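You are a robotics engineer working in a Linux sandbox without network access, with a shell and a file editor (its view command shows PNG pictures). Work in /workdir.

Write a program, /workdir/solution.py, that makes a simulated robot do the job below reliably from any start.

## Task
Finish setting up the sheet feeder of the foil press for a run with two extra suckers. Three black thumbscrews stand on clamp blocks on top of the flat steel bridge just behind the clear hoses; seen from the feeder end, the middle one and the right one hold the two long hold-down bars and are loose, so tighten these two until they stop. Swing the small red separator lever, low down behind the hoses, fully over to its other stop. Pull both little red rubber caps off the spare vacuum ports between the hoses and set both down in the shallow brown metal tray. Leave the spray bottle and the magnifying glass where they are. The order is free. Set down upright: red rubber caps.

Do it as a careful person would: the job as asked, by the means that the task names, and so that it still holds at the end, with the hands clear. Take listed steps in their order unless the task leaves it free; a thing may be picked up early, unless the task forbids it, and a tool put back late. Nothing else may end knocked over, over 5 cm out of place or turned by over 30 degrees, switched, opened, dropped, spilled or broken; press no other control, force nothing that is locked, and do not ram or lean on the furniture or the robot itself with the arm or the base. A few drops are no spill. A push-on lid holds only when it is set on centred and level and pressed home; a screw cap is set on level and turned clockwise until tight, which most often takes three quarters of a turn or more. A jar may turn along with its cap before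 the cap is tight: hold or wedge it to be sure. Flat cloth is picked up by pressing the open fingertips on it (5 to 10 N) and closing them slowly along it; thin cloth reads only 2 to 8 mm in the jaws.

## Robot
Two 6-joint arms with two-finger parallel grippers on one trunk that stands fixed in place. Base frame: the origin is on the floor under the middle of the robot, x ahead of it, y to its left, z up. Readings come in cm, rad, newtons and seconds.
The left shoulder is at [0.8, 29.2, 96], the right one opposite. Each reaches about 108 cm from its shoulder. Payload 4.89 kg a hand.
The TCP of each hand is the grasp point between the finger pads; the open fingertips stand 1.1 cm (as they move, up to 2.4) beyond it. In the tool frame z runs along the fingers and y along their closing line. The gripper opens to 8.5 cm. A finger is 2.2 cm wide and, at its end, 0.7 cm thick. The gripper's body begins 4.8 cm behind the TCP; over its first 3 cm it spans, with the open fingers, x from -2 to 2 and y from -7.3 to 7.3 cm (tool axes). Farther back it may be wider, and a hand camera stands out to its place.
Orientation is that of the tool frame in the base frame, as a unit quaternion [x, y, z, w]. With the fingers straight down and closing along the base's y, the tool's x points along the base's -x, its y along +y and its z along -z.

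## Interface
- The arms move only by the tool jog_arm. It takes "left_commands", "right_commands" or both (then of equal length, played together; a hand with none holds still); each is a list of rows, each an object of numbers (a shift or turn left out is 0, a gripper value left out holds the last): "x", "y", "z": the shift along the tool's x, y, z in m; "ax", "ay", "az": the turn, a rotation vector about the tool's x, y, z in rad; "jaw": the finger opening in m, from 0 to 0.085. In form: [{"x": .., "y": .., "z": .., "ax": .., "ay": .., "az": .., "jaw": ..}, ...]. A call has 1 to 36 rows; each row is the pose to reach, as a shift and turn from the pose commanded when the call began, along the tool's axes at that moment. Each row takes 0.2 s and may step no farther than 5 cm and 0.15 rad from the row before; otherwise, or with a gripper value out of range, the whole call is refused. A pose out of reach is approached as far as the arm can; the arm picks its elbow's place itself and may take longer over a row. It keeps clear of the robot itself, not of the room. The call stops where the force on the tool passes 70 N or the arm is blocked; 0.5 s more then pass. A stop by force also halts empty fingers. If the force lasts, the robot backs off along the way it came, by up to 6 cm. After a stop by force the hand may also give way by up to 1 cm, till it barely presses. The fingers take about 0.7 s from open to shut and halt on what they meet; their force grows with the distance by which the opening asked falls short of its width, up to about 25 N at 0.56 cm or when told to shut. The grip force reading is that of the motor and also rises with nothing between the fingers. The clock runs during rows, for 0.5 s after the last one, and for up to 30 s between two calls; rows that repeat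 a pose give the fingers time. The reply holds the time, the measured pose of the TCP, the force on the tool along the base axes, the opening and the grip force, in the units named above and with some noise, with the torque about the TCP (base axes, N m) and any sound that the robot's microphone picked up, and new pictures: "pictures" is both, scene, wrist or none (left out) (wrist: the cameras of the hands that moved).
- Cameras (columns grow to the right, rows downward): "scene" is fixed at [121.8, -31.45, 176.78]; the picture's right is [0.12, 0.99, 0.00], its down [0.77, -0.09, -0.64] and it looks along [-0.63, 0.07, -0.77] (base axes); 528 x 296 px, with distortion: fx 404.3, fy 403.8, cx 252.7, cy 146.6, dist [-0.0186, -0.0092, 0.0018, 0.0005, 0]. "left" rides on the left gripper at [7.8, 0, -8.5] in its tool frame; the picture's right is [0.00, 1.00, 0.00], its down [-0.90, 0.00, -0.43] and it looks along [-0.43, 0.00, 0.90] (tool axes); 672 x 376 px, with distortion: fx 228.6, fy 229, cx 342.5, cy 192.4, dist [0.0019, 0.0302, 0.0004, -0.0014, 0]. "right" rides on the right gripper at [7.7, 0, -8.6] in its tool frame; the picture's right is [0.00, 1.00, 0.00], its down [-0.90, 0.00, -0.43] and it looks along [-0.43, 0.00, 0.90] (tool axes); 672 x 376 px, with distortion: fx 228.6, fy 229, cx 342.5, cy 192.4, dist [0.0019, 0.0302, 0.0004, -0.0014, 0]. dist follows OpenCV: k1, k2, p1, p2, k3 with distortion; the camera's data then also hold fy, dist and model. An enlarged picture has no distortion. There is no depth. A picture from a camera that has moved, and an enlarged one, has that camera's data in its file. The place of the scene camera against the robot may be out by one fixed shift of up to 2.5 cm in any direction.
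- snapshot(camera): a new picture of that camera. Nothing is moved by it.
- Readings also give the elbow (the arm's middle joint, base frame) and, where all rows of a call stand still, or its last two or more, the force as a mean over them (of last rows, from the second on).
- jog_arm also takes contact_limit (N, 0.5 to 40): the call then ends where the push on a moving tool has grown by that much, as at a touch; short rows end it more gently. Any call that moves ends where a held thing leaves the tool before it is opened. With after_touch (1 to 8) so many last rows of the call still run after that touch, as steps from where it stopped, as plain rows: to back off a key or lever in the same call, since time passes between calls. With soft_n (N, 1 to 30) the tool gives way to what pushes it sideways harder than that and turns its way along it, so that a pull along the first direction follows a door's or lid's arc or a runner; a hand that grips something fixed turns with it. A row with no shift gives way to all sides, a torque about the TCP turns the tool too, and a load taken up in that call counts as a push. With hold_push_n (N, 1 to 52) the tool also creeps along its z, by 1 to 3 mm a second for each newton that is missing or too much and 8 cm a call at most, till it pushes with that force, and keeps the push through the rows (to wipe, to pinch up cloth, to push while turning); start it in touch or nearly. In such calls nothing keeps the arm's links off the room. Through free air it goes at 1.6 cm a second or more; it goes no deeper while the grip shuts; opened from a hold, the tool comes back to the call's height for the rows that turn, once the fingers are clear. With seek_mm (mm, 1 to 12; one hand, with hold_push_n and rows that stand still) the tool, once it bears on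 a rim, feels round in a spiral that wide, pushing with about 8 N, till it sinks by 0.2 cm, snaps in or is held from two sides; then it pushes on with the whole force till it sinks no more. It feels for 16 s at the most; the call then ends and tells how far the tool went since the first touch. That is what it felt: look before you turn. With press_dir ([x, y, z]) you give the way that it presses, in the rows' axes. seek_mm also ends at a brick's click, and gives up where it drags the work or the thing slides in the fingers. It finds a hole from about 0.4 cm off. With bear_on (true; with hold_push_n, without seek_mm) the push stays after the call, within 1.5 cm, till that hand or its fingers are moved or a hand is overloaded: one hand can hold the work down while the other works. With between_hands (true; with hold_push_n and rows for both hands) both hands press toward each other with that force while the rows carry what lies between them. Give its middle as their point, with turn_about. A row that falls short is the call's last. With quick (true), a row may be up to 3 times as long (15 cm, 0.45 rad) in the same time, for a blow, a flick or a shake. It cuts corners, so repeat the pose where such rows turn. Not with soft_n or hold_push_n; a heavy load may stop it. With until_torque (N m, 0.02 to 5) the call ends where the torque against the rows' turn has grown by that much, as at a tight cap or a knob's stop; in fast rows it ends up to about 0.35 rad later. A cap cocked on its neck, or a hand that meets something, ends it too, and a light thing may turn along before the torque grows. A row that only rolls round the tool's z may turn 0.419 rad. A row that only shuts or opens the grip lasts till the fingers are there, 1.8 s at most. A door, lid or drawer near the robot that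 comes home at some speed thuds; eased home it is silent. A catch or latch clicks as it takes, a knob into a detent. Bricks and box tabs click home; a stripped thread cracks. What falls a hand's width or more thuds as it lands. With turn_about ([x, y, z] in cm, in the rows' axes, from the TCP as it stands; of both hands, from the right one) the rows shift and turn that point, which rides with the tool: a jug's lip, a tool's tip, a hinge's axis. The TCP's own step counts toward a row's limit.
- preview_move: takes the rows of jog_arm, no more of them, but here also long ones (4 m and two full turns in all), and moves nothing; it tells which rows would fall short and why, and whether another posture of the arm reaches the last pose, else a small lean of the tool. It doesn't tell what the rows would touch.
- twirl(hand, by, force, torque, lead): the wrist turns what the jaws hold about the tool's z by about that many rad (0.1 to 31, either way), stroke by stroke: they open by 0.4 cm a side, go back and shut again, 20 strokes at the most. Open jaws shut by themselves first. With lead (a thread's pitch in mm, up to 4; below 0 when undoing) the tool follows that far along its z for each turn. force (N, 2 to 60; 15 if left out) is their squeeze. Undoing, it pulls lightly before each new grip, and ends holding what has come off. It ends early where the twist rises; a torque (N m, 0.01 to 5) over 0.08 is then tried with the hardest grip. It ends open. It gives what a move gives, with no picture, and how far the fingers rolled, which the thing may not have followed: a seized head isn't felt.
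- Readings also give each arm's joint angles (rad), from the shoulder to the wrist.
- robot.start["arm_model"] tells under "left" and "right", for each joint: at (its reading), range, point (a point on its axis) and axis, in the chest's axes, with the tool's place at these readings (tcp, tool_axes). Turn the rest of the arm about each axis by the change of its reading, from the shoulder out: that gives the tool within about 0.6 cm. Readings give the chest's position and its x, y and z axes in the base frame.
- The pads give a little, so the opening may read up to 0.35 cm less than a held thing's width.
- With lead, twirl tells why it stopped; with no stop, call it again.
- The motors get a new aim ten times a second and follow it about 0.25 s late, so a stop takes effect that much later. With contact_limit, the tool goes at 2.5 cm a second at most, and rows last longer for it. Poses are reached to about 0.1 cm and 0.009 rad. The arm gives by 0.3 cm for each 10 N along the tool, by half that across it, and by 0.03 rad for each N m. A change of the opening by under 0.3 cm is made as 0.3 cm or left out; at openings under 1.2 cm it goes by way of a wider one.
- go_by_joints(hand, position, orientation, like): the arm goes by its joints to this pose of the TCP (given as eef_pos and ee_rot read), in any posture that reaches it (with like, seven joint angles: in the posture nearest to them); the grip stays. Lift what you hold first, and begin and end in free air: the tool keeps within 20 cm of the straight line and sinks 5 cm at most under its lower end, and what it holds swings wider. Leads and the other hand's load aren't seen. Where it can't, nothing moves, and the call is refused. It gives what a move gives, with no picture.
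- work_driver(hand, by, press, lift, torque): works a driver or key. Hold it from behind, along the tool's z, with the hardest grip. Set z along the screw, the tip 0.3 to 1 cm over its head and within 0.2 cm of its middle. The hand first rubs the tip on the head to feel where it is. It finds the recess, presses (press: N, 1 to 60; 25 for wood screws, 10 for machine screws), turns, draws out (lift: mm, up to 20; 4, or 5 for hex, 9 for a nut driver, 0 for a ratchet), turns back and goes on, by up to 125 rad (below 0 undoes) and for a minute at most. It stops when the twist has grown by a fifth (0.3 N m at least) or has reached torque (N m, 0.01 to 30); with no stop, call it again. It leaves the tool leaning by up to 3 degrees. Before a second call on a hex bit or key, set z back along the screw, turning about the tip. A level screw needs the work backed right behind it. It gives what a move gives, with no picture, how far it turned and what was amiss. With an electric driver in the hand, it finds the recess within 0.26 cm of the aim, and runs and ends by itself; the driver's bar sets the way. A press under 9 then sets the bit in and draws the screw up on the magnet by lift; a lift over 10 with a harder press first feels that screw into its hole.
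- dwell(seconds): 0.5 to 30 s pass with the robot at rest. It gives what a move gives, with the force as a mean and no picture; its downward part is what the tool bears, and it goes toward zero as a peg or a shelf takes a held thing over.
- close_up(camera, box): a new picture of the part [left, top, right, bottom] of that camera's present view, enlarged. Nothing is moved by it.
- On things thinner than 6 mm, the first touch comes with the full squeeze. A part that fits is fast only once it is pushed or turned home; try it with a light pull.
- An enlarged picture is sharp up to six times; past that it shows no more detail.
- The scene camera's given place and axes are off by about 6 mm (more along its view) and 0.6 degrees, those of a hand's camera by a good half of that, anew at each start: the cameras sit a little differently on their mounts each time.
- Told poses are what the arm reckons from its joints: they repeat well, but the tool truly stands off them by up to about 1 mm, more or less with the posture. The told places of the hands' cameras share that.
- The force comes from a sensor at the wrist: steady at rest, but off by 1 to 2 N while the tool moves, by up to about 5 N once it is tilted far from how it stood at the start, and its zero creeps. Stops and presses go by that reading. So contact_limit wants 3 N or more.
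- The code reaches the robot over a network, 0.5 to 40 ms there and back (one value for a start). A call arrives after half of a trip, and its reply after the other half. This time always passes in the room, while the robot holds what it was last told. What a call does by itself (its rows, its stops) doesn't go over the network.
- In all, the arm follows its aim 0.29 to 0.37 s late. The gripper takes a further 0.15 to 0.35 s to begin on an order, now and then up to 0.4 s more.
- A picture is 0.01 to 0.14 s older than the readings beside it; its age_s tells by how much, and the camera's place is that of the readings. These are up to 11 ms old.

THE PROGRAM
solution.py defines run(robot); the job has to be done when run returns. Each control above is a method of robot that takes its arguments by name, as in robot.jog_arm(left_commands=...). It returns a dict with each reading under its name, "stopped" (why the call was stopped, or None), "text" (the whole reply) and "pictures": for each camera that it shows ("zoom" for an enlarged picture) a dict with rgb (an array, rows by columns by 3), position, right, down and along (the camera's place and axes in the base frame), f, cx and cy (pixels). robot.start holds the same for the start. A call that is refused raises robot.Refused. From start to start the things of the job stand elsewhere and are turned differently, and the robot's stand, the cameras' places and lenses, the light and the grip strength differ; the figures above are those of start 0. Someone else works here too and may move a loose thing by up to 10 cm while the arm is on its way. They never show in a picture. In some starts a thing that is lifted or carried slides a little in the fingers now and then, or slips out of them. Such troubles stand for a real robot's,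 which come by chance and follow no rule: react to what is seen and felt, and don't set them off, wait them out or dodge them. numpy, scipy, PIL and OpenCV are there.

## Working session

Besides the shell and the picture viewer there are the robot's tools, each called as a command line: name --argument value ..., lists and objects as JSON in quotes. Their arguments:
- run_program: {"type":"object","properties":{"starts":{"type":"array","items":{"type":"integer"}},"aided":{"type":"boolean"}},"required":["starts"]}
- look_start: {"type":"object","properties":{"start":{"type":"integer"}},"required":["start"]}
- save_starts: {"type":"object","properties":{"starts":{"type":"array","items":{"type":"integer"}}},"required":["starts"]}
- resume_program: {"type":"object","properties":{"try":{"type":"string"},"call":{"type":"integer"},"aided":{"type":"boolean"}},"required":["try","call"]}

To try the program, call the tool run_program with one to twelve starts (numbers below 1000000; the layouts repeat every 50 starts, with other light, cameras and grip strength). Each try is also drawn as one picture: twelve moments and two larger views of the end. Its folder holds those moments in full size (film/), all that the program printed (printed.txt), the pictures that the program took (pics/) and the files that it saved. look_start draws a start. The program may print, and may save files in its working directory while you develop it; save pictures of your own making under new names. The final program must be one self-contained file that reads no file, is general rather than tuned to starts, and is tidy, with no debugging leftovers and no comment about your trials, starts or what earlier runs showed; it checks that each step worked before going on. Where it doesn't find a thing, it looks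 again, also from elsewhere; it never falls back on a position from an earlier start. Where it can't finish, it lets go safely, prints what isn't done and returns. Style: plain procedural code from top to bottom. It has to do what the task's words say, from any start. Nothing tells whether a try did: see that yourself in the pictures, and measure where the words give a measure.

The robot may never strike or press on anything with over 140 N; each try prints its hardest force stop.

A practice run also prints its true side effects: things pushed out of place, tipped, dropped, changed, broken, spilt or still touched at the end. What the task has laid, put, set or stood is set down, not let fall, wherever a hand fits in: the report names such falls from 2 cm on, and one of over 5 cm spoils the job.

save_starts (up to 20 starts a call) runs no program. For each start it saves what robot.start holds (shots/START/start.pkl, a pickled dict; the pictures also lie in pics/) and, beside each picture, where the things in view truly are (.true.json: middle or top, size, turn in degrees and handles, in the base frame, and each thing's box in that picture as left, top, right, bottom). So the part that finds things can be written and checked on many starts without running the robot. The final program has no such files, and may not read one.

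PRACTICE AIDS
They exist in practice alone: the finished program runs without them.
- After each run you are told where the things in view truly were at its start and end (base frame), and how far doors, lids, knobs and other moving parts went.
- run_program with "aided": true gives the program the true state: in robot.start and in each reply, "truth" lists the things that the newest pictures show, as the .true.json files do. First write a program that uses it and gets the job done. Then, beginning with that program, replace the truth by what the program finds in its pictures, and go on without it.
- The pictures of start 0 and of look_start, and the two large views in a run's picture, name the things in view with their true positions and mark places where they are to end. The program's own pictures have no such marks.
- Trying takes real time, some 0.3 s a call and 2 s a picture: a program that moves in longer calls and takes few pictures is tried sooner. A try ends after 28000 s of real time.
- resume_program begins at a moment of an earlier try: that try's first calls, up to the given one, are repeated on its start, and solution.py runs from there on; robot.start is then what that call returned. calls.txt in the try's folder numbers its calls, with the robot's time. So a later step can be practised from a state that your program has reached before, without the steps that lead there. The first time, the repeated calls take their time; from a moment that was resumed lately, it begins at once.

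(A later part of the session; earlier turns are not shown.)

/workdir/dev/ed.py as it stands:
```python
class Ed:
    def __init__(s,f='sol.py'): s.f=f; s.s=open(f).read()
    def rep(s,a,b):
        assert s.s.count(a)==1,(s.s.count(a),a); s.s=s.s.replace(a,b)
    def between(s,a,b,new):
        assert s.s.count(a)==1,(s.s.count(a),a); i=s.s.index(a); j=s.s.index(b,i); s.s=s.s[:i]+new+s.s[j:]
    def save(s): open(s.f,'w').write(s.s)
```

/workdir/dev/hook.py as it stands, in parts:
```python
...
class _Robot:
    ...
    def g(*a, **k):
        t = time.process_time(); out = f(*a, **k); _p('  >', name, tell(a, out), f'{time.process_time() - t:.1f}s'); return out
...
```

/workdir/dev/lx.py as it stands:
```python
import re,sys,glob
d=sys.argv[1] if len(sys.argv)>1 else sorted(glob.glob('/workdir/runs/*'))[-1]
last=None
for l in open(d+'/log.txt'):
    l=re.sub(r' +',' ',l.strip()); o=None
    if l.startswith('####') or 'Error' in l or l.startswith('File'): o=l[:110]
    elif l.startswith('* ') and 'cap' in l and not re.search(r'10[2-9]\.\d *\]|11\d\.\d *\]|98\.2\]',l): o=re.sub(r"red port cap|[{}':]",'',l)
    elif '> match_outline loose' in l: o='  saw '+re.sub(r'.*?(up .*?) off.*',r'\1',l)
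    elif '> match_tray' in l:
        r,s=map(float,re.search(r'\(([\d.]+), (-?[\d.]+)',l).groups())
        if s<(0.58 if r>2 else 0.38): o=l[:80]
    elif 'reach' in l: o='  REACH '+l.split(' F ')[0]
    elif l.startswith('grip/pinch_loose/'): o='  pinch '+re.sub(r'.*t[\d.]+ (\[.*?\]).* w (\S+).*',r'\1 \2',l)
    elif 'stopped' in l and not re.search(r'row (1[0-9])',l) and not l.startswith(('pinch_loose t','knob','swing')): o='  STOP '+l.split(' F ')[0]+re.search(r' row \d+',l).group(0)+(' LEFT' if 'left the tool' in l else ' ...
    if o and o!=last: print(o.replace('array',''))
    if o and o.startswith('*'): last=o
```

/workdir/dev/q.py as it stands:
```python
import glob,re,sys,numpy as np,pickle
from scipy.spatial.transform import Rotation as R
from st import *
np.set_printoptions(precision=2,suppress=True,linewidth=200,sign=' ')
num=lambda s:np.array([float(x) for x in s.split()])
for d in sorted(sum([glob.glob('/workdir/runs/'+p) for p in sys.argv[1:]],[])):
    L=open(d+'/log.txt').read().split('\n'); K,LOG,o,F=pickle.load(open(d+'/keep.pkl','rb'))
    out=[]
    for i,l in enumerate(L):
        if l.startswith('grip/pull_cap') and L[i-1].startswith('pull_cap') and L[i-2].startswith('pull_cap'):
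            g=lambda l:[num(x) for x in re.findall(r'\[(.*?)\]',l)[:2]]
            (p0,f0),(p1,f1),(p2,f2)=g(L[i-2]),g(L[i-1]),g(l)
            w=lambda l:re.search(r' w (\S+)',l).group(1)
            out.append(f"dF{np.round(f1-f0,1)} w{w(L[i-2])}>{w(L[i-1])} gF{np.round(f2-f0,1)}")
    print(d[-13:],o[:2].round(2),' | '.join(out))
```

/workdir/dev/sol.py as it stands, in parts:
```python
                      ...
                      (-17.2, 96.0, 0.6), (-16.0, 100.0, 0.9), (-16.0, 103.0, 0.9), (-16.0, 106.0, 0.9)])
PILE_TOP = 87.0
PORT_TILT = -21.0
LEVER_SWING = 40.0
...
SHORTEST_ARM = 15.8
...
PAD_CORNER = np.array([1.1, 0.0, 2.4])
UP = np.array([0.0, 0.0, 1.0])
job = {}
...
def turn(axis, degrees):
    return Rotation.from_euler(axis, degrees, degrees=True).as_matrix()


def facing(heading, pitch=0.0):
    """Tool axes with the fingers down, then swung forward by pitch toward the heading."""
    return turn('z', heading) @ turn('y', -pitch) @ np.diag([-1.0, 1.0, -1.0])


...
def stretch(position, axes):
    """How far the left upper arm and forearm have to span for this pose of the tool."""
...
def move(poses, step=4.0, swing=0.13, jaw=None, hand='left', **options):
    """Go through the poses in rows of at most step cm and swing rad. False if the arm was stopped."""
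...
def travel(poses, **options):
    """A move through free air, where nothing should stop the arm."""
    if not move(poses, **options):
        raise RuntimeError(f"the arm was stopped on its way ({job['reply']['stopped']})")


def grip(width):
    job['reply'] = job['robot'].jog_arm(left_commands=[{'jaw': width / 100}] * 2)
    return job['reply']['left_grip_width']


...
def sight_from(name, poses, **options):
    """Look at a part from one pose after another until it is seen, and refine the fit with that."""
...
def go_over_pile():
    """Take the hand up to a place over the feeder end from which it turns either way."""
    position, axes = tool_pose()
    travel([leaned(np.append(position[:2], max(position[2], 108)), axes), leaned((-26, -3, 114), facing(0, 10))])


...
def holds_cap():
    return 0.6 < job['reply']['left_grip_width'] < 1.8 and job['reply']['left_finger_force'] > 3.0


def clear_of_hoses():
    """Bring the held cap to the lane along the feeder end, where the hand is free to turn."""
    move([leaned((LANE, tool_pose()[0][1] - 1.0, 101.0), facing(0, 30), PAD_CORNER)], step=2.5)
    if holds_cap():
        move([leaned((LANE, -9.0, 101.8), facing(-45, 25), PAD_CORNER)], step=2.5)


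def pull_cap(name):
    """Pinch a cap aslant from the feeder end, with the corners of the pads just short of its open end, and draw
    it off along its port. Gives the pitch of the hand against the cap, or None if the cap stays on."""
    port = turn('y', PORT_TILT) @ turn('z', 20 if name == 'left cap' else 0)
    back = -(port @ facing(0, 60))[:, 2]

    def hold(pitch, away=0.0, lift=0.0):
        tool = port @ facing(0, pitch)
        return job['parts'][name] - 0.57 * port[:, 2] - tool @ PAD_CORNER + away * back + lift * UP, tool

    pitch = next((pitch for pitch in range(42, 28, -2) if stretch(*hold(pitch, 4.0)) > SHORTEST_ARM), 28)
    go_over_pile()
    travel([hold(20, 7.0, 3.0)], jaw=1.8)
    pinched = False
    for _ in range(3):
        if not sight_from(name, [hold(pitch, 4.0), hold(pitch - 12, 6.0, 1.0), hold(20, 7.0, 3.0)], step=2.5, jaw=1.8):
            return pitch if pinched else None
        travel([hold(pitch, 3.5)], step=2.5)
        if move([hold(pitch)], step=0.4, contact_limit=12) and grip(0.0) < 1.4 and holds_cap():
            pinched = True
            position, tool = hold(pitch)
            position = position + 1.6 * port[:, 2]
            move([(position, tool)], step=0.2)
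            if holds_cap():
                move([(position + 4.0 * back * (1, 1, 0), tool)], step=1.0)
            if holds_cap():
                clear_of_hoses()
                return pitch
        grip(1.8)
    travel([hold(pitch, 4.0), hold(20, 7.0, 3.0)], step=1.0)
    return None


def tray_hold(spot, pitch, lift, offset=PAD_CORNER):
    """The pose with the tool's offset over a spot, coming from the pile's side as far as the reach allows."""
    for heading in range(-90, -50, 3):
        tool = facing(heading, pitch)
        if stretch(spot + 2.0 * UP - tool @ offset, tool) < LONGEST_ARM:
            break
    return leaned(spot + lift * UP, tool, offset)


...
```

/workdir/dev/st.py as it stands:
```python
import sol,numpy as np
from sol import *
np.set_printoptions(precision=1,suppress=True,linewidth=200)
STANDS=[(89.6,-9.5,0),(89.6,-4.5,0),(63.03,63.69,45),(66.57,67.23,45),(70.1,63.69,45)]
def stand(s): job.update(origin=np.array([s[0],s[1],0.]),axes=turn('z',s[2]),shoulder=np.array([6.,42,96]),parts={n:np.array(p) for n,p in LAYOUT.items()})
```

resume_program --try "029_start3219" --call 111 --aided true

```text
start 3219: the program ran to its end; ended at 284 s after 62 calls; force stops 0; side effects: none; picture: runs/030_start3219/film.png
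truly, at the start (base frame, cm): near left bar thumbscrew middle [89.6, 6.0, 96.8], turned to 60.0 degrees (shut 0.0, open 120.0); red separator lever middle [81.0, -5.5, 92.6], turned to 0.0 degrees (shut 0.0, open 40.0); near right bar thumbscrew middle [89.6, -4.5, 96.9], turned to 60.0 degrees (shut 0.0, open 120.0); right red port cap middle [74.0, 0.2, 98.2], turned -91.0 degrees; shallow parts tray top [59.0, -26.0, 99.4], turned -90.0 degrees; left red port cap middle [74.0, 7.4, 98.2], turned -91.0 degrees; spray bottle middle [44.3, -33.3, 101.5], turned -171.0 degrees; magnifying glass middle [41.9, -57.6, 88.9], turned 91.0 degrees; spray bottle trigger middle [48.0, -32.7, 110.5], turned to -0.0 degrees (shut 0.0, open 20.0); shallow parts tray middle [59.0, -26.0, 99.7], turned -90.0 degrees; right sucker hose middle [75.6, -7.9, 101.6]; left sucker hose middle [75.7, 12.6, 101.2]; main vacuum hose middle [78.9, -19.5, 101.3]; grey sensor cable middle [81.5, 19.8, 99.1]; middle sucker hose middle [75.7, 2.7, 102.2]; blue suction knob middle [87.3, 32.0, 107.2], turned to 0.0 degrees (shut -120.0, open 120.0)
truly, at the end (base frame, cm): near left bar thumbscrew middle [89.6, 6.0, 96.8], turned to 0.0 degrees (shut 0.0, open 120.0); red separator lever middle [81.9, -5.5, 92.2], turned to 40.0 degrees (shut 0.0, open 40.0); near right bar thumbscrew middle [89.6, -4.5, 96.9], turned to -0.0 degrees (shut 0.0, open 120.0); right red port cap middle [60.7, -27.3, 100.2], turned 179.0 degrees; shallow parts tray top [59.0, -26.0, 99.4], turned -90.0 degrees; spray bottle middle [44.3, -33.3, 101.5], turned -171.0 degrees; magnifying glass middle [41.9, -57.6, 88.9], turned 91.0 degrees; middle sucker hose middle [75.7, 2.7, 102.1]; left sucker hose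 middle [75.7, 12.6, 101.2]; right sucker hose middle [75.6, -7.9, 101.6]; spray bottle trigger middle [48.0, -32.7, 110.5], turned to -0.0 degrees (shut 0.0, open 20.0); grey sensor cable middle [81.5, 19.8, 99.1]; sucker carriage middle [75.3, 1.6, 90.2], slid to -0.0 (shut 0.0, open 5.0); sucker bar middle [74.8, 0.2, 89.7], slid to -0.04 (shut 0.0, open 0.8); main vacuum hose middle [78.9, -19.5, 101.3]; blank cream card middle [69.4, 1.0, 87.0], its own corners [[58.9, 15.9, 87.0], [58.9, -13.8, 87.0], [79.9, -13.8, 87.0], [79.9, 15.9, 87.0]], 100% lying open
truly, parts that move: near left bar thumbscrew turns from 0 (shut) to 120 (open) degrees: 60 at the start, -0 to 60 on the way, 0 at the end; red separator lever turns from 0 (shut) to 40 (open) degrees: 0 at the start, 0 to 40 on the way, 40 at the end; near right bar thumbscrew turns from 0 (shut) to 120 (open) degrees: 60 at the start, -0 to 60.1 on the way, -0 at the end; spray bottle trigger turns from 0 (shut) to 20 (open) degrees: -0 at the start, -0 to -0 on the way, -0 at the end; blue suction knob turns from -120 (shut) to 120 (open) degrees: 0 at the start, 0 to 0 on the way, 0 at the end; spare clamp thumbscrew turns from 0 (shut) to 120 (open) degrees: 0 at the start, 0 to 0 on the way, 0 at the end; sucker carriage slides from 0 (shut) to 50 (open) mm: -0 at the start, -0 to -0 on the way, -0 at the end; sucker bar slides from 0 (shut) to 8 (open) mm: -0.2 at the start, -0.6 to -0.2 on the way, -0.4 at the end
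```

```bash
cd /workdir/dev; d=$(ls -d ../runs/* | tail -1); grep "####\|Error" $d/log.txt
```

```text
#### 20 -0.15 False [ 0.3  2.2 -0.3] 1.85 [-0.68 -0.11  0.16]
#### 20 0 False [-1.   1.7  0. ] 1.79 [-0.66 -0.22  0.14]
#### 20 0.15 False [ 0.5  2.4 -0.4] 1.79 [-0.52 -0.22  0.08]
#### 20 0.3 True [-2.8  0.5  0.3] 1.85 [-0.1  -0.09  0.01]
#### 20 0.45 True [-2.3 -1.   0.2] 1.85 [-0.1  -0.08 -0.01]
#### 20 0.6 True [-4.1 -0.8  0.9] 1.85 [-0.09 -0.13  0.01]
#### 14 -0.15 False [-4.2  2.3  0.5] 1.77 [-0.52  0.    0.12]
#### 14 0 False [-2.1  2.5  0. ] 1.79 [-0.44 -0.1   0.05]
#### 14 0.15 True [-6.3  4.4  1.4] 1.77 [-0.09 -0.09  0.05]
#### 14 0.3 True [-3.7  1.7  1. ] 1.79 [-0.04 -0.14 -0.03]
#### 14 0.45 True [-1.1 -0.2  0.6] 1.85 [ 0.04 -0.22 -0.04]
#### 14 0.6 True [-3.2 -1.3  0.1] 1.79 [-0.01 -0.23 -0.05]
#### 8 -0.15 False [-3.2  1.  -1.9] 1.79 [-1.51 -0.43  0.19]
#### 8 0 True [-7.5  2.5  2.4] 1.85 [-0.01  0.14  0.16]
#### 8 0.15 True [-6.2  0.6  2.3] 1.87 [0.04 0.09 0.1 ]
#### 8 0.3 True [-7.1 -0.8  1.9] 1.85 [ 0.   -0.02  0.15]
#### 8 0.45 True [-10.4  -2.5   0.7] 1.79 [-0.08 -0.06  0.11]
#### 8 0.6 False [-4.6 -2.5  1.4] 1.79 [-0.28 -0.16  0.11]
```

```bash
cd /workdir/dev; python - <<'E'
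from ed import Ed
e=Ed()
e.between('def pull_cap(name):','def tray_hold','''def pull_cap(name):
    """Pinch a cap aslant from the feeder end, with the corners of the pads just short of its open end, and draw
    it off along its port. Gives the pitch of the hand against the cap, or None if the cap stays on."""
    yaw, margin = CAP_WAYS[name]
    port = turn('y', PORT_TILT) @ turn('z', yaw)
    back = -(port @ facing(0, 60))[:, 2]

    def hold(pitch, away=0.0, lift=0.0, aside=0.0):
        tool = port @ facing(0, pitch)
        corner = job['parts'][name] + port @ (0.0, aside, -0.57) + away * back + lift * UP
        return corner - tool @ PAD_CORNER, tool

    pitch = next((pitch for pitch in range(42, 28, -2) if stretch(*hold(pitch, 4.0)) > SHORTEST_ARM), 28)
    hovers = [hold(pitch, 4.0), hold(pitch - 12, 6.0, 1.0), hold(20, 7.0, 3.0)]
    go_over_pile()
    travel([hovers[-1]], jaw=1.8)
    pinched = False
    for aside in margin + np.array([0.0, 0.2, -0.2, 0.1, -0.1]):
        if not sight_from(name, hovers, step=2.5, jaw=1.8):
            return pitch if pinched else None
        travel([hold(pitch, 3.5, aside=aside)], step=2.5)
        if move([hold(pitch, aside=aside)], step=0.4, contact_limit=12):
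            move([hold(pitch)] * 2, jaw=1.4)
            if grip(0.0) < 1.4 and holds_cap():
                pinched = True
                position, tool = hold(pitch)
                position = position + 1.6 * port[:, 2]
                move([(position, tool)], step=0.2)
                if holds_cap():
                    move([(position + 4.0 * back * (1, 1, 0), tool)], step=1.0)
                if holds_cap():
                    clear_of_hoses()
                    return pitch
        grip(1.8)
    travel([hovers[0], hovers[-1]], step=1.0)
    return None


''')
e.rep('''PILE_TOP = 87.0
''','''# The way to each cap between the hoses and past the grey cable: yaw about its port, and how far to keep left.
CAP_WAYS = {'right cap': (0.0, 0.0), 'left cap': (20.0, 0.25)}
PILE_TOP = 87.0
''')
e.save()
s=open('q.py').read()
s=s.replace("L[i-2].startswith('pull_cap'):","L[i-3].startswith('pull_cap'):").replace("g(L[i-2]),g(L[i-1]),g(l)","g(L[i-3]),g(L[i-2]),g(l)").replace("w{w(L[i-2])}>{w(L[i-1])}","w{w(L[i-3])}>{w(L[i-2])}>{w(L[i-1])} cF{np.round(g(L[i-1])[1]-f0,1)}")
open('q.py','w').write(s)
E
cat sol.py hook.py > ../solution.py
```

```text
(no output)
```

run_program --starts '[3219,2353,2113,2488,3419,3520,3612,3628]'

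```text
start 3219: the program ran to its end; ended at 233 s after 137 calls; force stops 0; side effects: none; picture: runs/031_start3219/film.png
truly, at the start (base frame, cm): near left bar thumbscrew middle [89.6, 6.0, 96.8], turned to 60.0 degrees (shut 0.0, open 120.0); red separator lever middle [81.0, -5.5, 92.6], turned to 0.0 degrees (shut 0.0, open 40.0); near right bar thumbscrew middle [89.6, -4.5, 96.9], turned to 60.0 degrees (shut 0.0, open 120.0); right red port cap middle [74.0, 0.2, 98.2], turned -91.0 degrees; shallow parts tray top [59.0, -26.0, 99.4], turned -90.0 degrees; left red port cap middle [74.0, 7.4, 98.2], turned -91.0 degrees; spray bottle middle [44.3, -33.3, 101.5], turned -171.0 degrees; magnifying glass middle [41.9, -57.6, 88.9], turned 91.0 degrees; spray bottle trigger middle [48.0, -32.7, 110.5], turned to -0.0 degrees (shut 0.0, open 20.0); shallow parts tray middle [59.0, -26.0, 99.7], turned -90.0 degrees; right sucker hose middle [75.6, -7.9, 101.6]; left sucker hose middle [75.7, 12.6, 101.2]; main vacuum hose middle [78.9, -19.5, 101.3]; grey sensor cable middle [81.5, 19.8, 99.1]; middle sucker hose middle [75.7, 2.7, 102.2]; blue suction knob middle [87.3, 32.0, 107.2], turned to 0.0 degrees (shut -120.0, open 120.0)
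truly, at the end (base frame, cm): near left bar thumbscrew middle [89.6, 6.0, 96.8], turned to 0.0 degrees (shut 0.0, open 120.0); red separator lever middle [81.9, -5.5, 92.2], turned to 40.0 degrees (shut 0.0, open 40.0); near right bar thumbscrew middle [89.6, -4.5, 96.9], turned to -0.0 degrees (shut 0.0, open 120.0); right red port cap middle [60.6, -27.3, 100.2], turned 179.0 degrees; shallow parts tray top [59.0, -26.0, 99.4], turned -90.0 degrees; left red port cap middle [58.2, -24.6, 100.2], turned 176.0 degrees; spray bottle middle [44.3, -33.3, 101.5], turned -171.0 degrees; magnifying glass middle [41.9, -57.6, 88.9], turned 91.0 degrees; spray bottle trigger middle [48.0, -32.7, 110.5], turned to -0.0 degrees (shut 0.0, open 20.0); shallow parts tray middle [59.0, -26.0, 99.7], turned -90.0 degrees; main vacuum hose middle [78.9, -19.5, 101.3]; right sucker hose middle [75.6, -7.9, 101.6]; middle sucker hose middle [75.7, 2.7, 102.2]; air blast knob middle [80.0, -32.9, 94.2], turned to 0.0 degrees (shut -120.0, open 120.0); sheet gap knob middle [89.0, -21.2, 97.3], turned to 0.0 degrees (shut 0.0, open 180.0); left sucker hose middle [75.7, 12.6, 101.2]
truly, parts that move: near left bar thumbscrew turns from 0 (shut) to 120 (open) degrees: 60 at the start, -0 to 60 on the way, 0 at the end; red separator lever turns from 0 (shut) to 40 (open) degrees: 0 at the start, 0 to 40 on the way, 40 at the end; near right bar thumbscrew turns from 0 (shut) to 120 (open) degrees: 60 at the start, -0 to 60.3 on the way, -0 at the end; spray bottle trigger turns from 0 (shut) to 20 (open) degrees: -0 at the start, -0 to -0 on the way, -0 at the end; blue suction knob turns from -120 (shut) to 120 (open) degrees: 0 at the start, 0 to 0 on the way, 0 at the end; spare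 clamp thumbscrew turns from 0 (shut) to 120 (open) degrees: 0 at the start, 0 to 0 on the way, 0 at the end; sucker carriage slides from 0 (shut) to 50 (open) mm: -0 at the start, -0 to -0 on the way, -0 at the end; sucker bar slides from 0 (shut) to 8 (open) mm: -0.2 at the start, -0.2 to -0.2 on the way, -0.2 at the end
All done.

start 2353: the program ran to its end; ended at 222 s after 133 calls; force stops 0; side effects: none; picture: runs/031_start2353/film.png
truly, at the start (base frame, cm): near left bar thumbscrew middle [55.6, 71.1, 96.8], turned to 60.0 degrees (shut 0.0, open 120.0); red separator lever middle [57.6, 56.9, 92.6], turned to 0.0 degrees (shut 0.0, open 40.0); near right bar thumbscrew middle [63.0, 63.7, 96.9], turned to 60.0 degrees (shut 0.0, open 120.0); right red port cap middle [48.6, 56.1, 98.2], turned -46.0 degrees; shallow parts tray top [56.6, 26.9, 99.4], turned -45.0 degrees; left red port cap middle [43.6, 61.1, 98.2], turned -46.0 degrees; spray bottle middle [51.1, 10.2, 101.5], turned 156.0 degrees; magnifying glass middle [64.8, -4.9, 88.9], turned 149.0 degrees; spray bottle trigger middle [54.4, 8.7, 110.5], turned to -0.0 degrees (shut 0.0, open 20.0); middle sucker hose middle [48.0, 59.0, 102.2]; right sucker hose middle [55.4, 51.4, 101.6]; left sucker hose middle [41.1, 66.0, 101.2]; shallow parts tray middle [56.6, 26.9, 99.7], turned -45.0 degrees; sucker carriage middle [48.5, 57.9, 90.2], slid to -0.0 (shut 0.0, open 5.0); main vacuum hose middle [66.0, 45.6, 101.3]; sucker bar middle [49.2, 56.6, 89.8], slid to -0.02 (shut 0.0, open 0.8)
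truly, at the end (base frame, cm): near left bar thumbscrew middle [55.6, 71.1, 96.8], turned to 0.0 degrees (shut 0.0, open 120.0); red separator lever middle [58.3, 57.6, 92.2], turned to 40.0 degrees (shut 0.0, open 40.0); near right bar thumbscrew middle [63.0, 63.7, 96.9], turned to 0.0 degrees (shut 0.0, open 120.0); right red port cap middle [58.5, 27.0, 100.2], turned -136.0 degrees; shallow parts tray top [56.6, 26.9, 99.4], turned -45.0 degrees; left red port cap middle [54.5, 27.4, 100.2], turned -147.0 degrees; spray bottle middle [51.1, 10.2, 101.5], turned 156.0 degrees; magnifying glass middle [64.8, -4.9, 88.9], turned 149.0 degrees; shallow parts tray middle [56.6, 26.9, 99.7], turned -45.0 degrees; spray bottle trigger middle [54.4, 8.7, 110.5], turned to -0.0 degrees (shut 0.0, open 20.0); main vacuum hose middle [66.0, 45.6, 101.3]; right sucker hose middle [55.4, 51.4, 101.6]; middle sucker hose middle [48.0, 59.0, 102.2]; air blast knob middle [76.2, 36.9, 94.2], turned to 0.0 degrees (shut -120.0, open 120.0); sheet gap knob middle [74.4, 51.5, 97.3], turned to 0.0 degrees (shut 0.0, open 180.0); left sucker hose middle [41.1, 66.0, 101.2]
truly, parts that move: near left bar thumbscrew turns from 0 (shut) to 120 (open) degrees: 60 at the start, -0 to 60 on the way, 0 at the end; red separator lever turns from 0 (shut) to 40 (open) degrees: 0 at the start, 0 to 40 on the way, 40 at the end; near right bar thumbscrew turns from 0 (shut) to 120 (open) degrees: 60 at the start, -0 to 60 on the way, 0 at the end; spray bottle trigger turns from 0 (shut) to 20 (open) degrees: -0 at the start, -0 to -0 on the way, -0 at the end; sucker carriage slides from 0 (shut) to 50 (open) mm: -0 at the start, -0 to -0 on the way, -0 at the end; sucker bar slides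 from 0 (shut) to 8 (open) mm: -0.2 at the start, -0.2 to -0.2 on the way, -0.2 at the end; pile table slides from 0 (shut) to -100 (open) mm: -0 at the start, -0 to -0 on the way, -0 at the end; middle strap thumbscrew turns from 0 (shut) to 120 (open) degrees: 0 at the start, 0 to 0 on the way, 0 at the end
All done.

start 2113: the program ran to its end; ended at 223 s after 133 calls; force stops 0; side effects: none; picture: runs/031_start2113/film.png
truly, at the start (base frame, cm): near left bar thumbscrew middle [89.6, 6.0, 96.8], turned to 60.0 degrees (shut 0.0, open 120.0); red separator lever middle [81.0, -5.5, 92.6], turned to 0.0 degrees (shut 0.0, open 40.0); near right bar thumbscrew middle [89.6, -4.5, 96.9], turned to 60.0 degrees (shut 0.0, open 120.0); shallow parts tray top [59.0, -26.0, 99.4], turned -90.0 degrees; spray bottle middle [42.8, -33.2, 101.5], turned 60.0 degrees; magnifying glass middle [42.8, -68.9, 88.9], turned -78.0 degrees; spray bottle trigger middle [40.9, -36.4, 110.5], turned to -0.0 degrees (shut 0.0, open 20.0); shallow parts tray middle [59.0, -26.0, 99.7], turned -90.0 degrees; right sucker hose middle [75.6, -7.9, 101.6]; main vacuum hose middle [78.9, -19.5, 101.3]
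truly, at the end (base frame, cm): near left bar thumbscrew middle [89.6, 6.0, 96.8], turned to -0.0 degrees (shut 0.0, open 120.0); red separator lever middle [81.9, -5.5, 92.2], turned to 40.0 degrees (shut 0.0, open 40.0); near right bar thumbscrew middle [89.6, -4.5, 96.9], turned to -0.0 degrees (shut 0.0, open 120.0); right red port cap middle [60.7, -27.2, 100.2], turned 179.0 degrees; shallow parts tray top [59.0, -26.0, 99.4], turned -90.0 degrees; left red port cap middle [58.2, -24.1, 100.3], turned 168.0 degrees; spray bottle middle [42.8, -33.2, 101.5], turned 60.0 degrees; magnifying glass middle [42.8, -68.9, 88.9], turned -78.0 degrees; shallow parts tray middle [59.0, -26.0, 99.7], turned -90.0 degrees; spray bottle trigger middle [40.9, -36.4, 110.5], turned to -0.0 degrees (shut 0.0, open 20.0); main vacuum hose middle [78.9, -19.5, 101.3]; right sucker hose middle [75.6, -7.9, 101.6]; middle sucker hose middle [75.7, 2.7, 102.2]; air blast knob middle [80.0, -32.9, 94.2], turned to 0.0 degrees (shut -120.0, open 120.0); sheet gap knob middle [89.0, -21.2, 97.3], turned to 0.0 degrees (shut 0.0, open 180.0); left sucker hose middle [75.7, 12.6, 101.2]
truly, parts that move: near left bar thumbscrew turns from 0 (shut) to 120 (open) degrees: 60 at the start, -0 to 60.4 on the way, -0 at the end; red separator lever turns from 0 (shut) to 40 (open) degrees: 0 at the start, 0 to 40 on the way, 40 at the end; near right bar thumbscrew turns from 0 (shut) to 120 (open) degrees: 60 at the start, -0 to 61.2 on the way, -0 at the end; spray bottle trigger turns from 0 (shut) to 20 (open) degrees: -0 at the start, -0 to -0 on the way, -0 at the end; sucker carriage slides from 0 (shut) to 50 (open) mm: -0 at the start, -0 to -0 on the way, -0 at the end; sucker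 bar slides from 0 (shut) to 8 (open) mm: -0.2 at the start, -0.2 to -0.2 on the way, -0.2 at the end; pile table slides from 0 (shut) to -100 (open) mm: -0 at the start, -0 to -0 on the way, -0 at the end; middle strap thumbscrew turns from 0 (shut) to 120 (open) degrees: 0 at the start, 0 to 0 on the way, 0 at the end
All done.

start 2488: the program ran to its end; ended at 233 s after 136 calls; force stops 0; side effects: none; picture: runs/031_start2488/film.png
truly, at the start (base frame, cm): near left bar thumbscrew middle [62.7, 71.1, 96.8], turned to 60.0 degrees (shut 0.0, open 120.0); red separator lever middle [64.7, 56.9, 92.6], turned to 0.0 degrees (shut 0.0, open 40.0); near right bar thumbscrew middle [70.1, 63.7, 96.9], turned to 60.0 degrees (shut 0.0, open 120.0); right red port cap middle [55.7, 56.1, 98.2], turned -46.0 degrees; shallow parts tray top [63.6, 26.9, 99.4], turned -45.0 degrees; left red port cap middle [50.7, 61.1, 98.2], turned -46.0 degrees; spray bottle middle [60.1, 13.1, 101.5], turned 137.0 degrees; magnifying glass middle [78.6, -10.7, 88.9], turned -65.0 degrees; spray bottle trigger middle [62.7, 10.5, 110.5], turned to -0.0 degrees (shut 0.0, open 20.0); middle sucker hose middle [55.1, 59.0, 102.2]; shallow parts tray middle [63.6, 26.9, 99.7], turned -45.0 degrees; left sucker hose middle [48.2, 66.0, 101.2]; right sucker hose middle [62.5, 51.4, 101.6]; grey sensor cable middle [47.1, 75.2, 99.1]
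truly, at the end (base frame, cm): near left bar thumbscrew middle [62.7, 71.1, 96.8], turned to -0.0 degrees (shut 0.0, open 120.0); red separator lever middle [65.4, 57.6, 92.2], turned to 40.0 degrees (shut 0.0, open 40.0); near right bar thumbscrew middle [70.1, 63.7, 96.9], turned to 0.0 degrees (shut 0.0, open 120.0); right red port cap middle [65.5, 27.6, 100.2], turned -135.0 degrees; shallow parts tray top [63.6, 26.9, 99.4], turned -45.0 degrees; left red port cap middle [61.5, 28.1, 100.3], turned -149.0 degrees; spray bottle middle [60.1, 13.1, 101.5], turned 137.0 degrees; magnifying glass middle [78.6, -10.7, 88.9], turned -65.0 degrees; spray bottle trigger middle [62.7, 10.5, 110.5], turned to -0.0 degrees (shut 0.0, open 20.0); shallow parts tray middle [63.6, 26.9, 99.7], turned -45.0 degrees; main vacuum hose middle [73.1, 45.6, 101.3]; right sucker hose middle [62.5, 51.4, 101.6]; middle sucker hose middle [55.1, 59.0, 102.2]; air blast knob middle [83.3, 36.9, 94.2], turned to 0.0 degrees (shut -120.0, open 120.0); sheet gap knob middle [81.5, 51.5, 97.3], turned to 0.0 degrees (shut 0.0, open 180.0); left sucker hose middle [48.2, 66.0, 101.2]
truly, parts that move: near left bar thumbscrew turns from 0 (shut) to 120 (open) degrees: 60 at the start, -0 to 60 on the way, -0 at the end; red separator lever turns from 0 (shut) to 40 (open) degrees: 0 at the start, 0 to 40 on the way, 40 at the end; near right bar thumbscrew turns from 0 (shut) to 120 (open) degrees: 60 at the start, -0 to 60.2 on the way, 0 at the end; spray bottle trigger turns from 0 (shut) to 20 (open) degrees: -0 at the start, -0 to -0 on the way, -0 at the end; sucker carriage slides from 0 (shut) to 50 (open) mm: -0 at the start, -0 to -0 on the way, -0 at the end; sucker bar slides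 from 0 (shut) to 8 (open) mm: -0.2 at the start, -0.2 to -0.2 on the way, -0.2 at the end; pile table slides from 0 (shut) to -100 (open) mm: -0 at the start, -0 to -0 on the way, -0 at the end; middle strap thumbscrew turns from 0 (shut) to 120 (open) degrees: 0 at the start, 0 to 0 on the way, 0 at the end
All done.

start 3419: the program ran to its end; ended at 228 s after 133 calls; force stops 0; side effects: none; picture: runs/031_start3419/film.png
truly, at the start (base frame, cm): near left bar thumbscrew middle [89.6, 6.0, 96.8], turned to 60.0 degrees (shut 0.0, open 120.0); red separator lever middle [81.0, -5.5, 92.6], turned to 0.0 degrees (shut 0.0, open 40.0); near right bar thumbscrew middle [89.6, -4.5, 96.9], turned to 60.0 degrees (shut 0.0, open 120.0); right red port cap middle [74.0, 0.2, 98.2], turned -91.0 degrees; shallow parts tray top [59.0, -26.0, 99.4], turned -90.0 degrees; left red port cap middle [74.0, 7.4, 98.2], turned -91.0 degrees; spray bottle middle [44.3, -33.3, 101.5], turned -171.0 degrees; magnifying glass middle [41.9, -57.6, 88.9], turned 91.0 degrees; spray bottle trigger middle [48.0, -32.7, 110.5], turned to -0.0 degrees (shut 0.0, open 20.0); shallow parts tray middle [59.0, -26.0, 99.7], turned -90.0 degrees; main vacuum hose middle [78.9, -19.5, 101.3]; right sucker hose middle [75.6, -7.9, 101.6]; left sucker hose middle [75.7, 12.6, 101.2]; middle sucker hose middle [75.7, 2.7, 102.2]; grey sensor cable middle [81.5, 19.8, 99.1]; blue suction knob middle [87.3, 32.0, 107.2], turned to 0.0 degrees (shut -120.0, open 120.0)
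truly, at the end (base frame, cm): near left bar thumbscrew middle [89.6, 6.0, 96.8], turned to -0.0 degrees (shut 0.0, open 120.0); red separator lever middle [81.9, -5.5, 92.2], turned to 40.0 degrees (shut 0.0, open 40.0); near right bar thumbscrew middle [89.6, -4.5, 96.9], turned to 0.0 degrees (shut 0.0, open 120.0); right red port cap middle [60.8, -27.3, 100.2], turned 179.0 degrees; shallow parts tray top [59.0, -26.0, 99.4], turned -90.0 degrees; left red port cap middle [58.2, -24.4, 100.2], turned -174.0 degrees; spray bottle middle [44.3, -33.3, 101.5], turned -171.0 degrees; magnifying glass middle [41.9, -57.6, 88.9], turned 91.0 degrees; spray bottle trigger middle [48.0, -32.7, 110.5], turned to -0.0 degrees (shut 0.0, open 20.0); shallow parts tray middle [59.0, -26.0, 99.7], turned -90.0 degrees; main vacuum hose middle [78.9, -19.5, 101.3]; right sucker hose middle [75.6, -7.9, 101.6]; middle sucker hose middle [75.7, 2.7, 102.2]; air blast knob middle [80.0, -32.9, 94.2], turned to 0.0 degrees (shut -120.0, open 120.0); sheet gap knob middle [89.0, -21.2, 97.3], turned to 0.0 degrees (shut 0.0, open 180.0); left sucker hose middle [75.7, 12.6, 101.2]
truly, parts that move: near left bar thumbscrew turns from 0 (shut) to 120 (open) degrees: 60 at the start, -0 to 60 on the way, -0 at the end; red separator lever turns from 0 (shut) to 40 (open) degrees: 0 at the start, 0 to 40 on the way, 40 at the end; near right bar thumbscrew turns from 0 (shut) to 120 (open) degrees: 60 at the start, -0 to 60.2 on the way, 0 at the end; spray bottle trigger turns from 0 (shut) to 20 (open) degrees: -0 at the start, -0 to -0 on the way, -0 at the end; blue suction knob turns from -120 (shut) to 120 (open) degrees: 0 at the start, 0 to 0 on the way, 0 at the end;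 sucker carriage slides from 0 (shut) to 50 (open) mm: -0 at the start, -0 to -0 on the way, -0 at the end; sucker bar slides from 0 (shut) to 8 (open) mm: -0.2 at the start, -0.2 to -0.2 on the way, -0.2 at the end; pile table slides from 0 (shut) to -100 (open) mm: -0 at the start, -0 to -0 on the way, -0 at the end
All done.

start 3520: the program ran to its end; ended at 375 s after 222 calls; force stops 0; side effects: none; picture: runs/031_start3520/film.png
truly, at the start (base frame, cm): near left bar thumbscrew middle [89.6, 6.0, 96.8], turned to 60.0 degrees (shut 0.0, open 120.0); red separator lever middle [81.0, -5.5, 92.6], turned to 0.0 degrees (shut 0.0, open 40.0); near right bar thumbscrew middle [89.6, -4.5, 96.9], turned to 60.0 degrees (shut 0.0, open 120.0); right red port cap middle [74.0, 0.2, 98.2], turned -91.0 degrees; shallow parts tray top [59.0, -26.0, 99.4], turned -90.0 degrees; left red port cap middle [74.0, 7.4, 98.2], turned -91.0 degrees; spray bottle middle [41.4, -44.9, 101.5], turned -70.0 degrees; magnifying glass middle [43.7, -63.8, 88.9], turned 93.0 degrees; spray bottle trigger middle [40.1, -41.4, 110.5], turned to -0.0 degrees (shut 0.0, open 20.0); shallow parts tray middle [59.0, -26.0, 99.7], turned -90.0 degrees; left sucker hose middle [75.7, 12.6, 101.2]; middle sucker hose middle [75.7, 2.7, 102.2]; right sucker hose middle [75.6, -7.9, 101.6]; main vacuum hose middle [78.9, -19.5, 101.3]; grey sensor cable middle [81.5, 19.8, 99.1]
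truly, at the end (base frame, cm): near left bar thumbscrew middle [89.6, 6.0, 96.8], turned to -0.0 degrees (shut 0.0, open 120.0); red separator lever middle [81.9, -5.5, 92.2], turned to 40.0 degrees (shut 0.0, open 40.0); near right bar thumbscrew middle [89.6, -4.5, 96.9], turned to 0.0 degrees (shut 0.0, open 120.0); right red port cap middle [60.6, -27.3, 100.2], turned -180.0 degrees; shallow parts tray top [59.0, -26.0, 99.4], turned -90.0 degrees; left red port cap middle [58.1, -23.7, 100.3], turned -90.0 degrees; spray bottle middle [41.4, -44.9, 101.5], turned -70.0 degrees; magnifying glass middle [43.7, -63.8, 88.9], turned 93.0 degrees; shallow parts tray middle [59.0, -26.0, 99.7], turned -90.0 degrees; spray bottle trigger middle [40.1, -41.4, 110.5], turned to -0.0 degrees (shut 0.0, open 20.0); main vacuum hose middle [78.9, -19.5, 101.3]; right sucker hose middle [75.6, -7.9, 101.6]; middle sucker hose middle [75.7, 2.7, 102.2]; air blast knob middle [80.0, -32.9, 94.2], turned to 0.0 degrees (shut -120.0, open 120.0); sheet gap knob middle [89.0, -21.2, 97.3], turned to 0.0 degrees (shut 0.0, open 180.0); left sucker hose middle [75.7, 12.6, 101.2]
truly, parts that move: near left bar thumbscrew turns from 0 (shut) to 120 (open) degrees: 60 at the start, -0 to 60 on the way, -0 at the end; red separator lever turns from 0 (shut) to 40 (open) degrees: 0 at the start, 0 to 40 on the way, 40 at the end; near right bar thumbscrew turns from 0 (shut) to 120 (open) degrees: 60 at the start, -0 to 60.1 on the way, 0 at the end; spray bottle trigger turns from 0 (shut) to 20 (open) degrees: -0 at the start, -0 to -0 on the way, -0 at the end; sucker carriage slides from 0 (shut) to 50 (open) mm: -0 at the start, -0 to -0 on the way, -0 at the end; sucker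 bar slides from 0 (shut) to 8 (open) mm: -0.2 at the start, -0.2 to -0.2 on the way, -0.2 at the end; middle strap thumbscrew turns from 0 (shut) to 120 (open) degrees: 0 at the start, 0 to 0 on the way, 0 at the end; right strap thumbscrew turns from 0 (shut) to 120 (open) degrees: 0 at the start, 0 to 0 on the way, 0 at the end
All done.

start 3612: the program ran to its end; ended at 249 s after 146 calls; force stops 0; side effects: none; picture: runs/031_start3612/film.png
truly, at the start (base frame, cm): near left bar thumbscrew middle [89.6, 6.0, 96.8], turned to 60.0 degrees (shut 0.0, open 120.0); red separator lever middle [81.0, -5.5, 92.6], turned to 0.0 degrees (shut 0.0, open 40.0); near right bar thumbscrew middle [89.6, -4.5, 96.9], turned to 60.0 degrees (shut 0.0, open 120.0); right red port cap middle [74.0, 0.2, 98.2], turned -91.0 degrees; shallow parts tray top [59.0, -26.0, 99.4], turned -90.0 degrees; left red port cap middle [74.0, 7.4, 98.2], turned -91.0 degrees; spray bottle middle [43.6, -36.1, 101.5], turned 176.0 degrees; magnifying glass middle [42.3, -71.1, 88.9], turned 90.0 degrees; spray bottle trigger middle [47.3, -36.4, 110.5], turned to -0.0 degrees (shut 0.0, open 20.0); shallow parts tray middle [59.0, -26.0, 99.7], turned -90.0 degrees; main vacuum hose middle [78.9, -19.5, 101.3]; right sucker hose middle [75.6, -7.9, 101.6]; left sucker hose middle [75.7, 12.6, 101.2]; middle sucker hose middle [75.7, 2.7, 102.2]; ruler middle [68.0, -40.0, 88.1], turned -1.0 degrees; air blast knob middle [80.0, -32.9, 94.2], turned to 0.0 degrees (shut -120.0, open 120.0)
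truly, at the end (base frame, cm): near left bar thumbscrew middle [89.6, 6.0, 96.8], turned to 0.0 degrees (shut 0.0, open 120.0); red separator lever middle [81.9, -5.5, 92.2], turned to 40.0 degrees (shut 0.0, open 40.0); near right bar thumbscrew middle [89.6, -4.5, 96.9], turned to 0.0 degrees (shut 0.0, open 120.0); right red port cap middle [60.7, -27.3, 100.2], turned -179.0 degrees; shallow parts tray top [59.0, -26.0, 99.4], turned -90.0 degrees; left red port cap middle [60.6, -27.3, 101.5], turned 160.0 degrees; spray bottle middle [43.6, -36.1, 101.5], turned 176.0 degrees; magnifying glass middle [42.3, -71.1, 88.9], turned 90.0 degrees; main vacuum hose middle [78.9, -19.5, 101.3]; right sucker hose middle [75.6, -7.9, 101.6]; shallow parts tray middle [59.0, -26.0, 99.7], turned -90.0 degrees; middle sucker hose middle [75.7, 2.7, 102.2]; spray bottle trigger middle [47.3, -36.4, 110.5], turned to -0.0 degrees (shut 0.0, open 20.0); sheet gap knob middle [89.0, -21.2, 97.3], turned to 0.0 degrees (shut 0.0, open 180.0); air blast knob middle [80.0, -32.9, 94.2], turned to 0.0 degrees (shut -120.0, open 120.0); right strap thumbscrew middle [92.0, -12.0, 94.0], turned to 0.0 degrees (shut 0.0, open 120.0)
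truly, parts that move: near left bar thumbscrew turns from 0 (shut) to 120 (open) degrees: 60 at the start, -0 to 60 on the way, 0 at the end; red separator lever turns from 0 (shut) to 40 (open) degrees: 0 at the start, 0 to 40 on the way, 40 at the end; near right bar thumbscrew turns from 0 (shut) to 120 (open) degrees: 60 at the start, -0 to 60.1 on the way, 0 at the end; spray bottle trigger turns from 0 (shut) to 20 (open) degrees: -0 at the start, -0 to -0 on the way, -0 at the end; air blast knob turns from -120 (shut) to 120 (open) degrees: 0 at the start, 0 to 0 on the way, 0 at the end; sucker carriage slides from 0 (shut) to 50 (open) mm: -0 at the start, -0 to -0 on the way, -0 at the end; sucker bar slides from 0 (shut) to 8 (open) mm: -0.2 at the start, -0.2 to -0.2 on the way, -0.2 at the end; middle strap thumbscrew turns from 0 (shut) to 120 (open) degrees: 0 at the start, 0 to 0 on the way, 0 at the end
Not done: stand both caps in the tray

start 3628: the program ran to its end; ended at 223 s after 133 calls; force stops 0; side effects: none; picture: runs/031_start3628/film.png
truly, at the start (base frame, cm): near left bar thumbscrew middle [55.6, 71.1, 96.8], turned to 60.0 degrees (shut 0.0, open 120.0); red separator lever middle [57.6, 56.9, 92.6], turned to 0.0 degrees (shut 0.0, open 40.0); near right bar thumbscrew middle [63.0, 63.7, 96.9], turned to 60.0 degrees (shut 0.0, open 120.0); right red port cap middle [48.6, 56.1, 98.2], turned -46.0 degrees; shallow parts tray top [56.6, 26.9, 99.4], turned -45.0 degrees; spray bottle middle [49.8, 12.1, 101.5], turned 52.0 degrees; magnifying glass middle [78.7, -17.3, 88.9], turned 136.0 degrees; spray bottle trigger middle [47.5, 9.2, 110.5], turned to -0.0 degrees (shut 0.0, open 20.0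); middle sucker hose middle [48.0, 59.0, 102.2]; right sucker hose middle [55.5, 51.4, 101.6]; left sucker hose middle [41.1, 66.0, 101.2]; shallow parts tray middle [56.6, 26.9, 99.7], turned -45.0 degrees; main vacuum hose middle [66.0, 45.6, 101.3]; sucker carriage middle [48.5, 57.9, 90.2], slid to -0.0 (shut 0.0, open 5.0); sucker bar middle [49.2, 56.6, 89.8], slid to -0.02 (shut 0.0, open 0.8); grey sensor cable middle [40.1, 75.2, 99.1]
truly, at the end (base frame, cm): near left bar thumbscrew middle [55.6, 71.1, 96.8], turned to -0.0 degrees (shut 0.0, open 120.0); red separator lever middle [58.3, 57.6, 92.2], turned to 40.0 degrees (shut 0.0, open 40.0); near right bar thumbscrew middle [63.0, 63.7, 96.9], turned to -0.0 degrees (shut 0.0, open 120.0); right red port cap middle [58.5, 27.1, 100.2], turned -134.0 degrees; shallow parts tray top [56.6, 26.9, 99.4], turned -45.0 degrees; left red port cap middle [54.6, 27.5, 100.3], turned -155.0 degrees; spray bottle middle [49.8, 12.1, 101.5], turned 52.0 degrees; magnifying glass middle [78.7, -17.3, 88.9], turned 136.0 degrees; shallow parts tray middle [56.6, 26.9, 99.7], turned -45.0 degrees; spray bottle trigger middle [47.5, 9.2, 110.5], turned to -0.0 degrees (shut 0.0, open 20.0); main vacuum hose middle [66.0, 45.6, 101.3]; right sucker hose middle [55.5, 51.4, 101.6]; middle sucker hose middle [48.0, 59.0, 102.2]; air blast knob middle [76.3, 36.9, 94.2], turned to 0.0 degrees (shut -120.0, open 120.0); sheet gap knob middle [74.4, 51.5, 97.3], turned to 0.0 degrees (shut 0.0, open 180.0); left sucker hose middle [41.1, 66.0, 101.2]
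truly, parts that move: near left bar thumbscrew turns from 0 (shut) to 120 (open) degrees: 60 at the start, -0 to 60 on the way, -0 at the end; red separator lever turns from 0 (shut) to 40 (open) degrees: 0 at the start, 0 to 40 on the way, 40 at the end; near right bar thumbscrew turns from 0 (shut) to 120 (open) degrees: 60 at the start, -0 to 60 on the way, -0 at the end; spray bottle trigger turns from 0 (shut) to 20 (open) degrees: -0 at the start, -0 to -0 on the way, -0 at the end; sucker carriage slides from 0 (shut) to 50 (open) mm: -0 at the start, -0 to -0 on the way, -0 at the end; sucker bar slides from 0 (shut) to 8 (open) mm: -0.2 at the start, -0.2 to -0.2 on the way, -0.2 at the end; pile table slides from 0 (shut) to -100 (open) mm: -0 at the start, -0 to -0 on the way, -0 at the end; middle strap thumbscrew turns from 0 (shut) to 120 (open) degrees: 0 at the start, 0 to 0 on the way, 0 at the end
All done.
```

```bash
cd /workdir/dev; python q.py '031*'; for d in ../runs/031*; do python lx.py $d | grep -v "saw up 0.[07]"; done
```

```text
031_start2113 [89.64 -4.38] dF[ 1.4  0.1  0.5] w1.68>1.68>1.41 cF[ 1.1  0.   0.4] gF[ 1.2  0.5  0.8] | dF[-5.9 -2.3  0.4] w1.79>1.79>1.41 cF[-1.9  0.8 -0.7] gF[ 1.2 -0.4 -0.3]
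031_start2353 [ 63.2   63.57] dF[-0.2  0.   0.1] w1.71>1.71>1.43 cF[-0.2  0.2  0.4] gF[-0.2  0.2  0.4] | dF[-2.4  0.9 -0.1] w1.83>1.8>1.4 cF[-3.1  1.2  0. ] gF[-2.1  3.6  0.3]
031_start2488 [ 70.13  63.82] dF[-0.2 -0.2 -0.4] w1.72>1.72>1.4 cF[-0.4  0.   0. ] gF[-0.5 -1.1 -0.1] | dF[-4.4 -3.1  0.5] w1.79>1.76>1.36 cF[-1.6  0.4  0.1] gF[-0.6 -1.3  0. ]
031_start3219 [89.58 -4.71] dF[ 0.2 -0.8 -0.3] w1.72>1.72>1.4 cF[ 0.3 -0.3 -0.2] gF[ 0.2  0.9  0.3] | dF[-1.5  0.3  1.1] w1.85>1.85>1.4 cF[-1.1  1.3  1.2] gF[-0.8  0.7  0.6]
031_start3419 [89.58 -4.82] dF[ 0.   0.1 -0.5] w1.69>1.69>1.4 cF[-0.1  0.1 -0.6] gF[ 0.2  1.1 -0.3] | dF[-2.4  0.   0.6] w1.85>1.79>1.4 cF[-1.7  0.8  0.3] gF[-1.7  2.9  0.1]
031_start3520 [89.48 -4.57] dF[ 0.1 -0.7  0.4] w1.72>1.72>1.41 cF[ 0.2 -0.7  0.4] gF[ 0.1 -1.2  0.3] | dF[-1.  -0.6  1.1] w1.85>1.85>1.45 cF[-1.  -0.1  0.3] gF[ 0.4 -1.  -0.3]
031_start3612 [89.53 -4.57] dF[ 0.   0.9 -0.2] w1.68>1.68>1.4 cF[-0.3  0.9 -0.2] gF[-0.9  3.4  0.3] | dF[-2.7 -1.   0.6] w1.79>1.79>1.4 cF[-1.5 -0.6  0.5] gF[-0.5 -1.1  0.5]
031_start3628 [ 63.17  63.78] dF[-0.8  0.2 -0.1] w1.72>1.72>1.4 cF[-0.4  0.1  0.2] gF[-0.5  1.6  0.6] | dF[-2.  -1.5  0.1] w1.8>1.8>1.4 cF[-1.4 -0.7  0.3] gF[ 2.1  4.6  0.2]
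> match_tray (1.0, 0.29, 0, ([-30.2, -21.2, 99.4])) 0.0s
> match_tray (1.0, 0.35, 0, ([-30.6, -21.2, 99.4])) 0.0s
  saw up 0.55 lie 0.64 flip 0.61 at [-20.08 9.75 87.5 ] #5 0.64
  pinch [-20.08 9.84 89.89] 1.55
  pinch [-20.08 9.84 89.89] 1.15
  pinch [-20.08 9.84 89.89] 0.0
  saw up 0.52 lie 0.64 flip 0.58 at [-20.29 4.29 87.5 ] #5 0.64
  pinch [-20.26 4.27 89.75] 1.47
  pinch [-20.26 4.27 89.75] 1.2
  pinch [-20.26 4.27 89.75] 1.07
> match_tray (1.0, 0.29, 0, ([-30.4, -21. , 99.4])) 0.0s
> match_tray (15.0, 0.57, 0, ([-30.4, -21.6, 99.4])) 1.2s
  saw up 0.57 lie 0.74 flip 0.66 at [-31.26 -20.14 99.9 ] #28 0.74
  pinch [-31.28 -20.63 102. ] 1.45
  pinch [-31.28 -20.63 102. ] 1.15
  pinch [-31.28 -20.63 102. ] 1.07
> match_tray (1.0, 0.3, 0, ([-30.6, -21.2, 99.4])) 0.0s
> match_tray (15.0, 0.57, 0, ([-30.4, -21.6, 99.4])) 1.3s
> match_tray (15.0, 0.5, 0, ([-30.8, -21.6, 99.4])) 1.4s
> match_tray (15.0, 0.53, 0, ([-30.4, -21.6, 99.4])) 1.2s
> match_tray (15.0, 0.49, 0, ([-30.4, -21.6, 99.4])) 1.1s
> match_tray (15.0, 0.51, 0, ([-30.4, -21.6, 99.4])) 1.3s
> match_tray (15.0, 0.35, 0, ([-30.4, -21. , 99.4])) 1.1s
> match_tray (15.0, 0.29, 0, ([-30.4, -21.2, 99.4])) 1.4s
  STOP put_in_tray t226.2 [-28.87 -21.81 103.58] row 4
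> match_tray (15.0, 0.49, 0, ([-30.4, -21.6, 99.4])) 1.2s
> match_tray (15.0, 0.49, 0, ([-30.4, -21.6, 99.4])) 1.2s
> match_tray (15.0, 0.36, 0, ([-30.4, -21. , 99.4])) 1.1s
> match_tray (15.0, 0.29, 0, ([-30.4, -21.4, 99.4])) 1.2s
> match_tray (1.0, 0.37, 0, ([-30.2, -21.4, 99.4])) 0.0s
```

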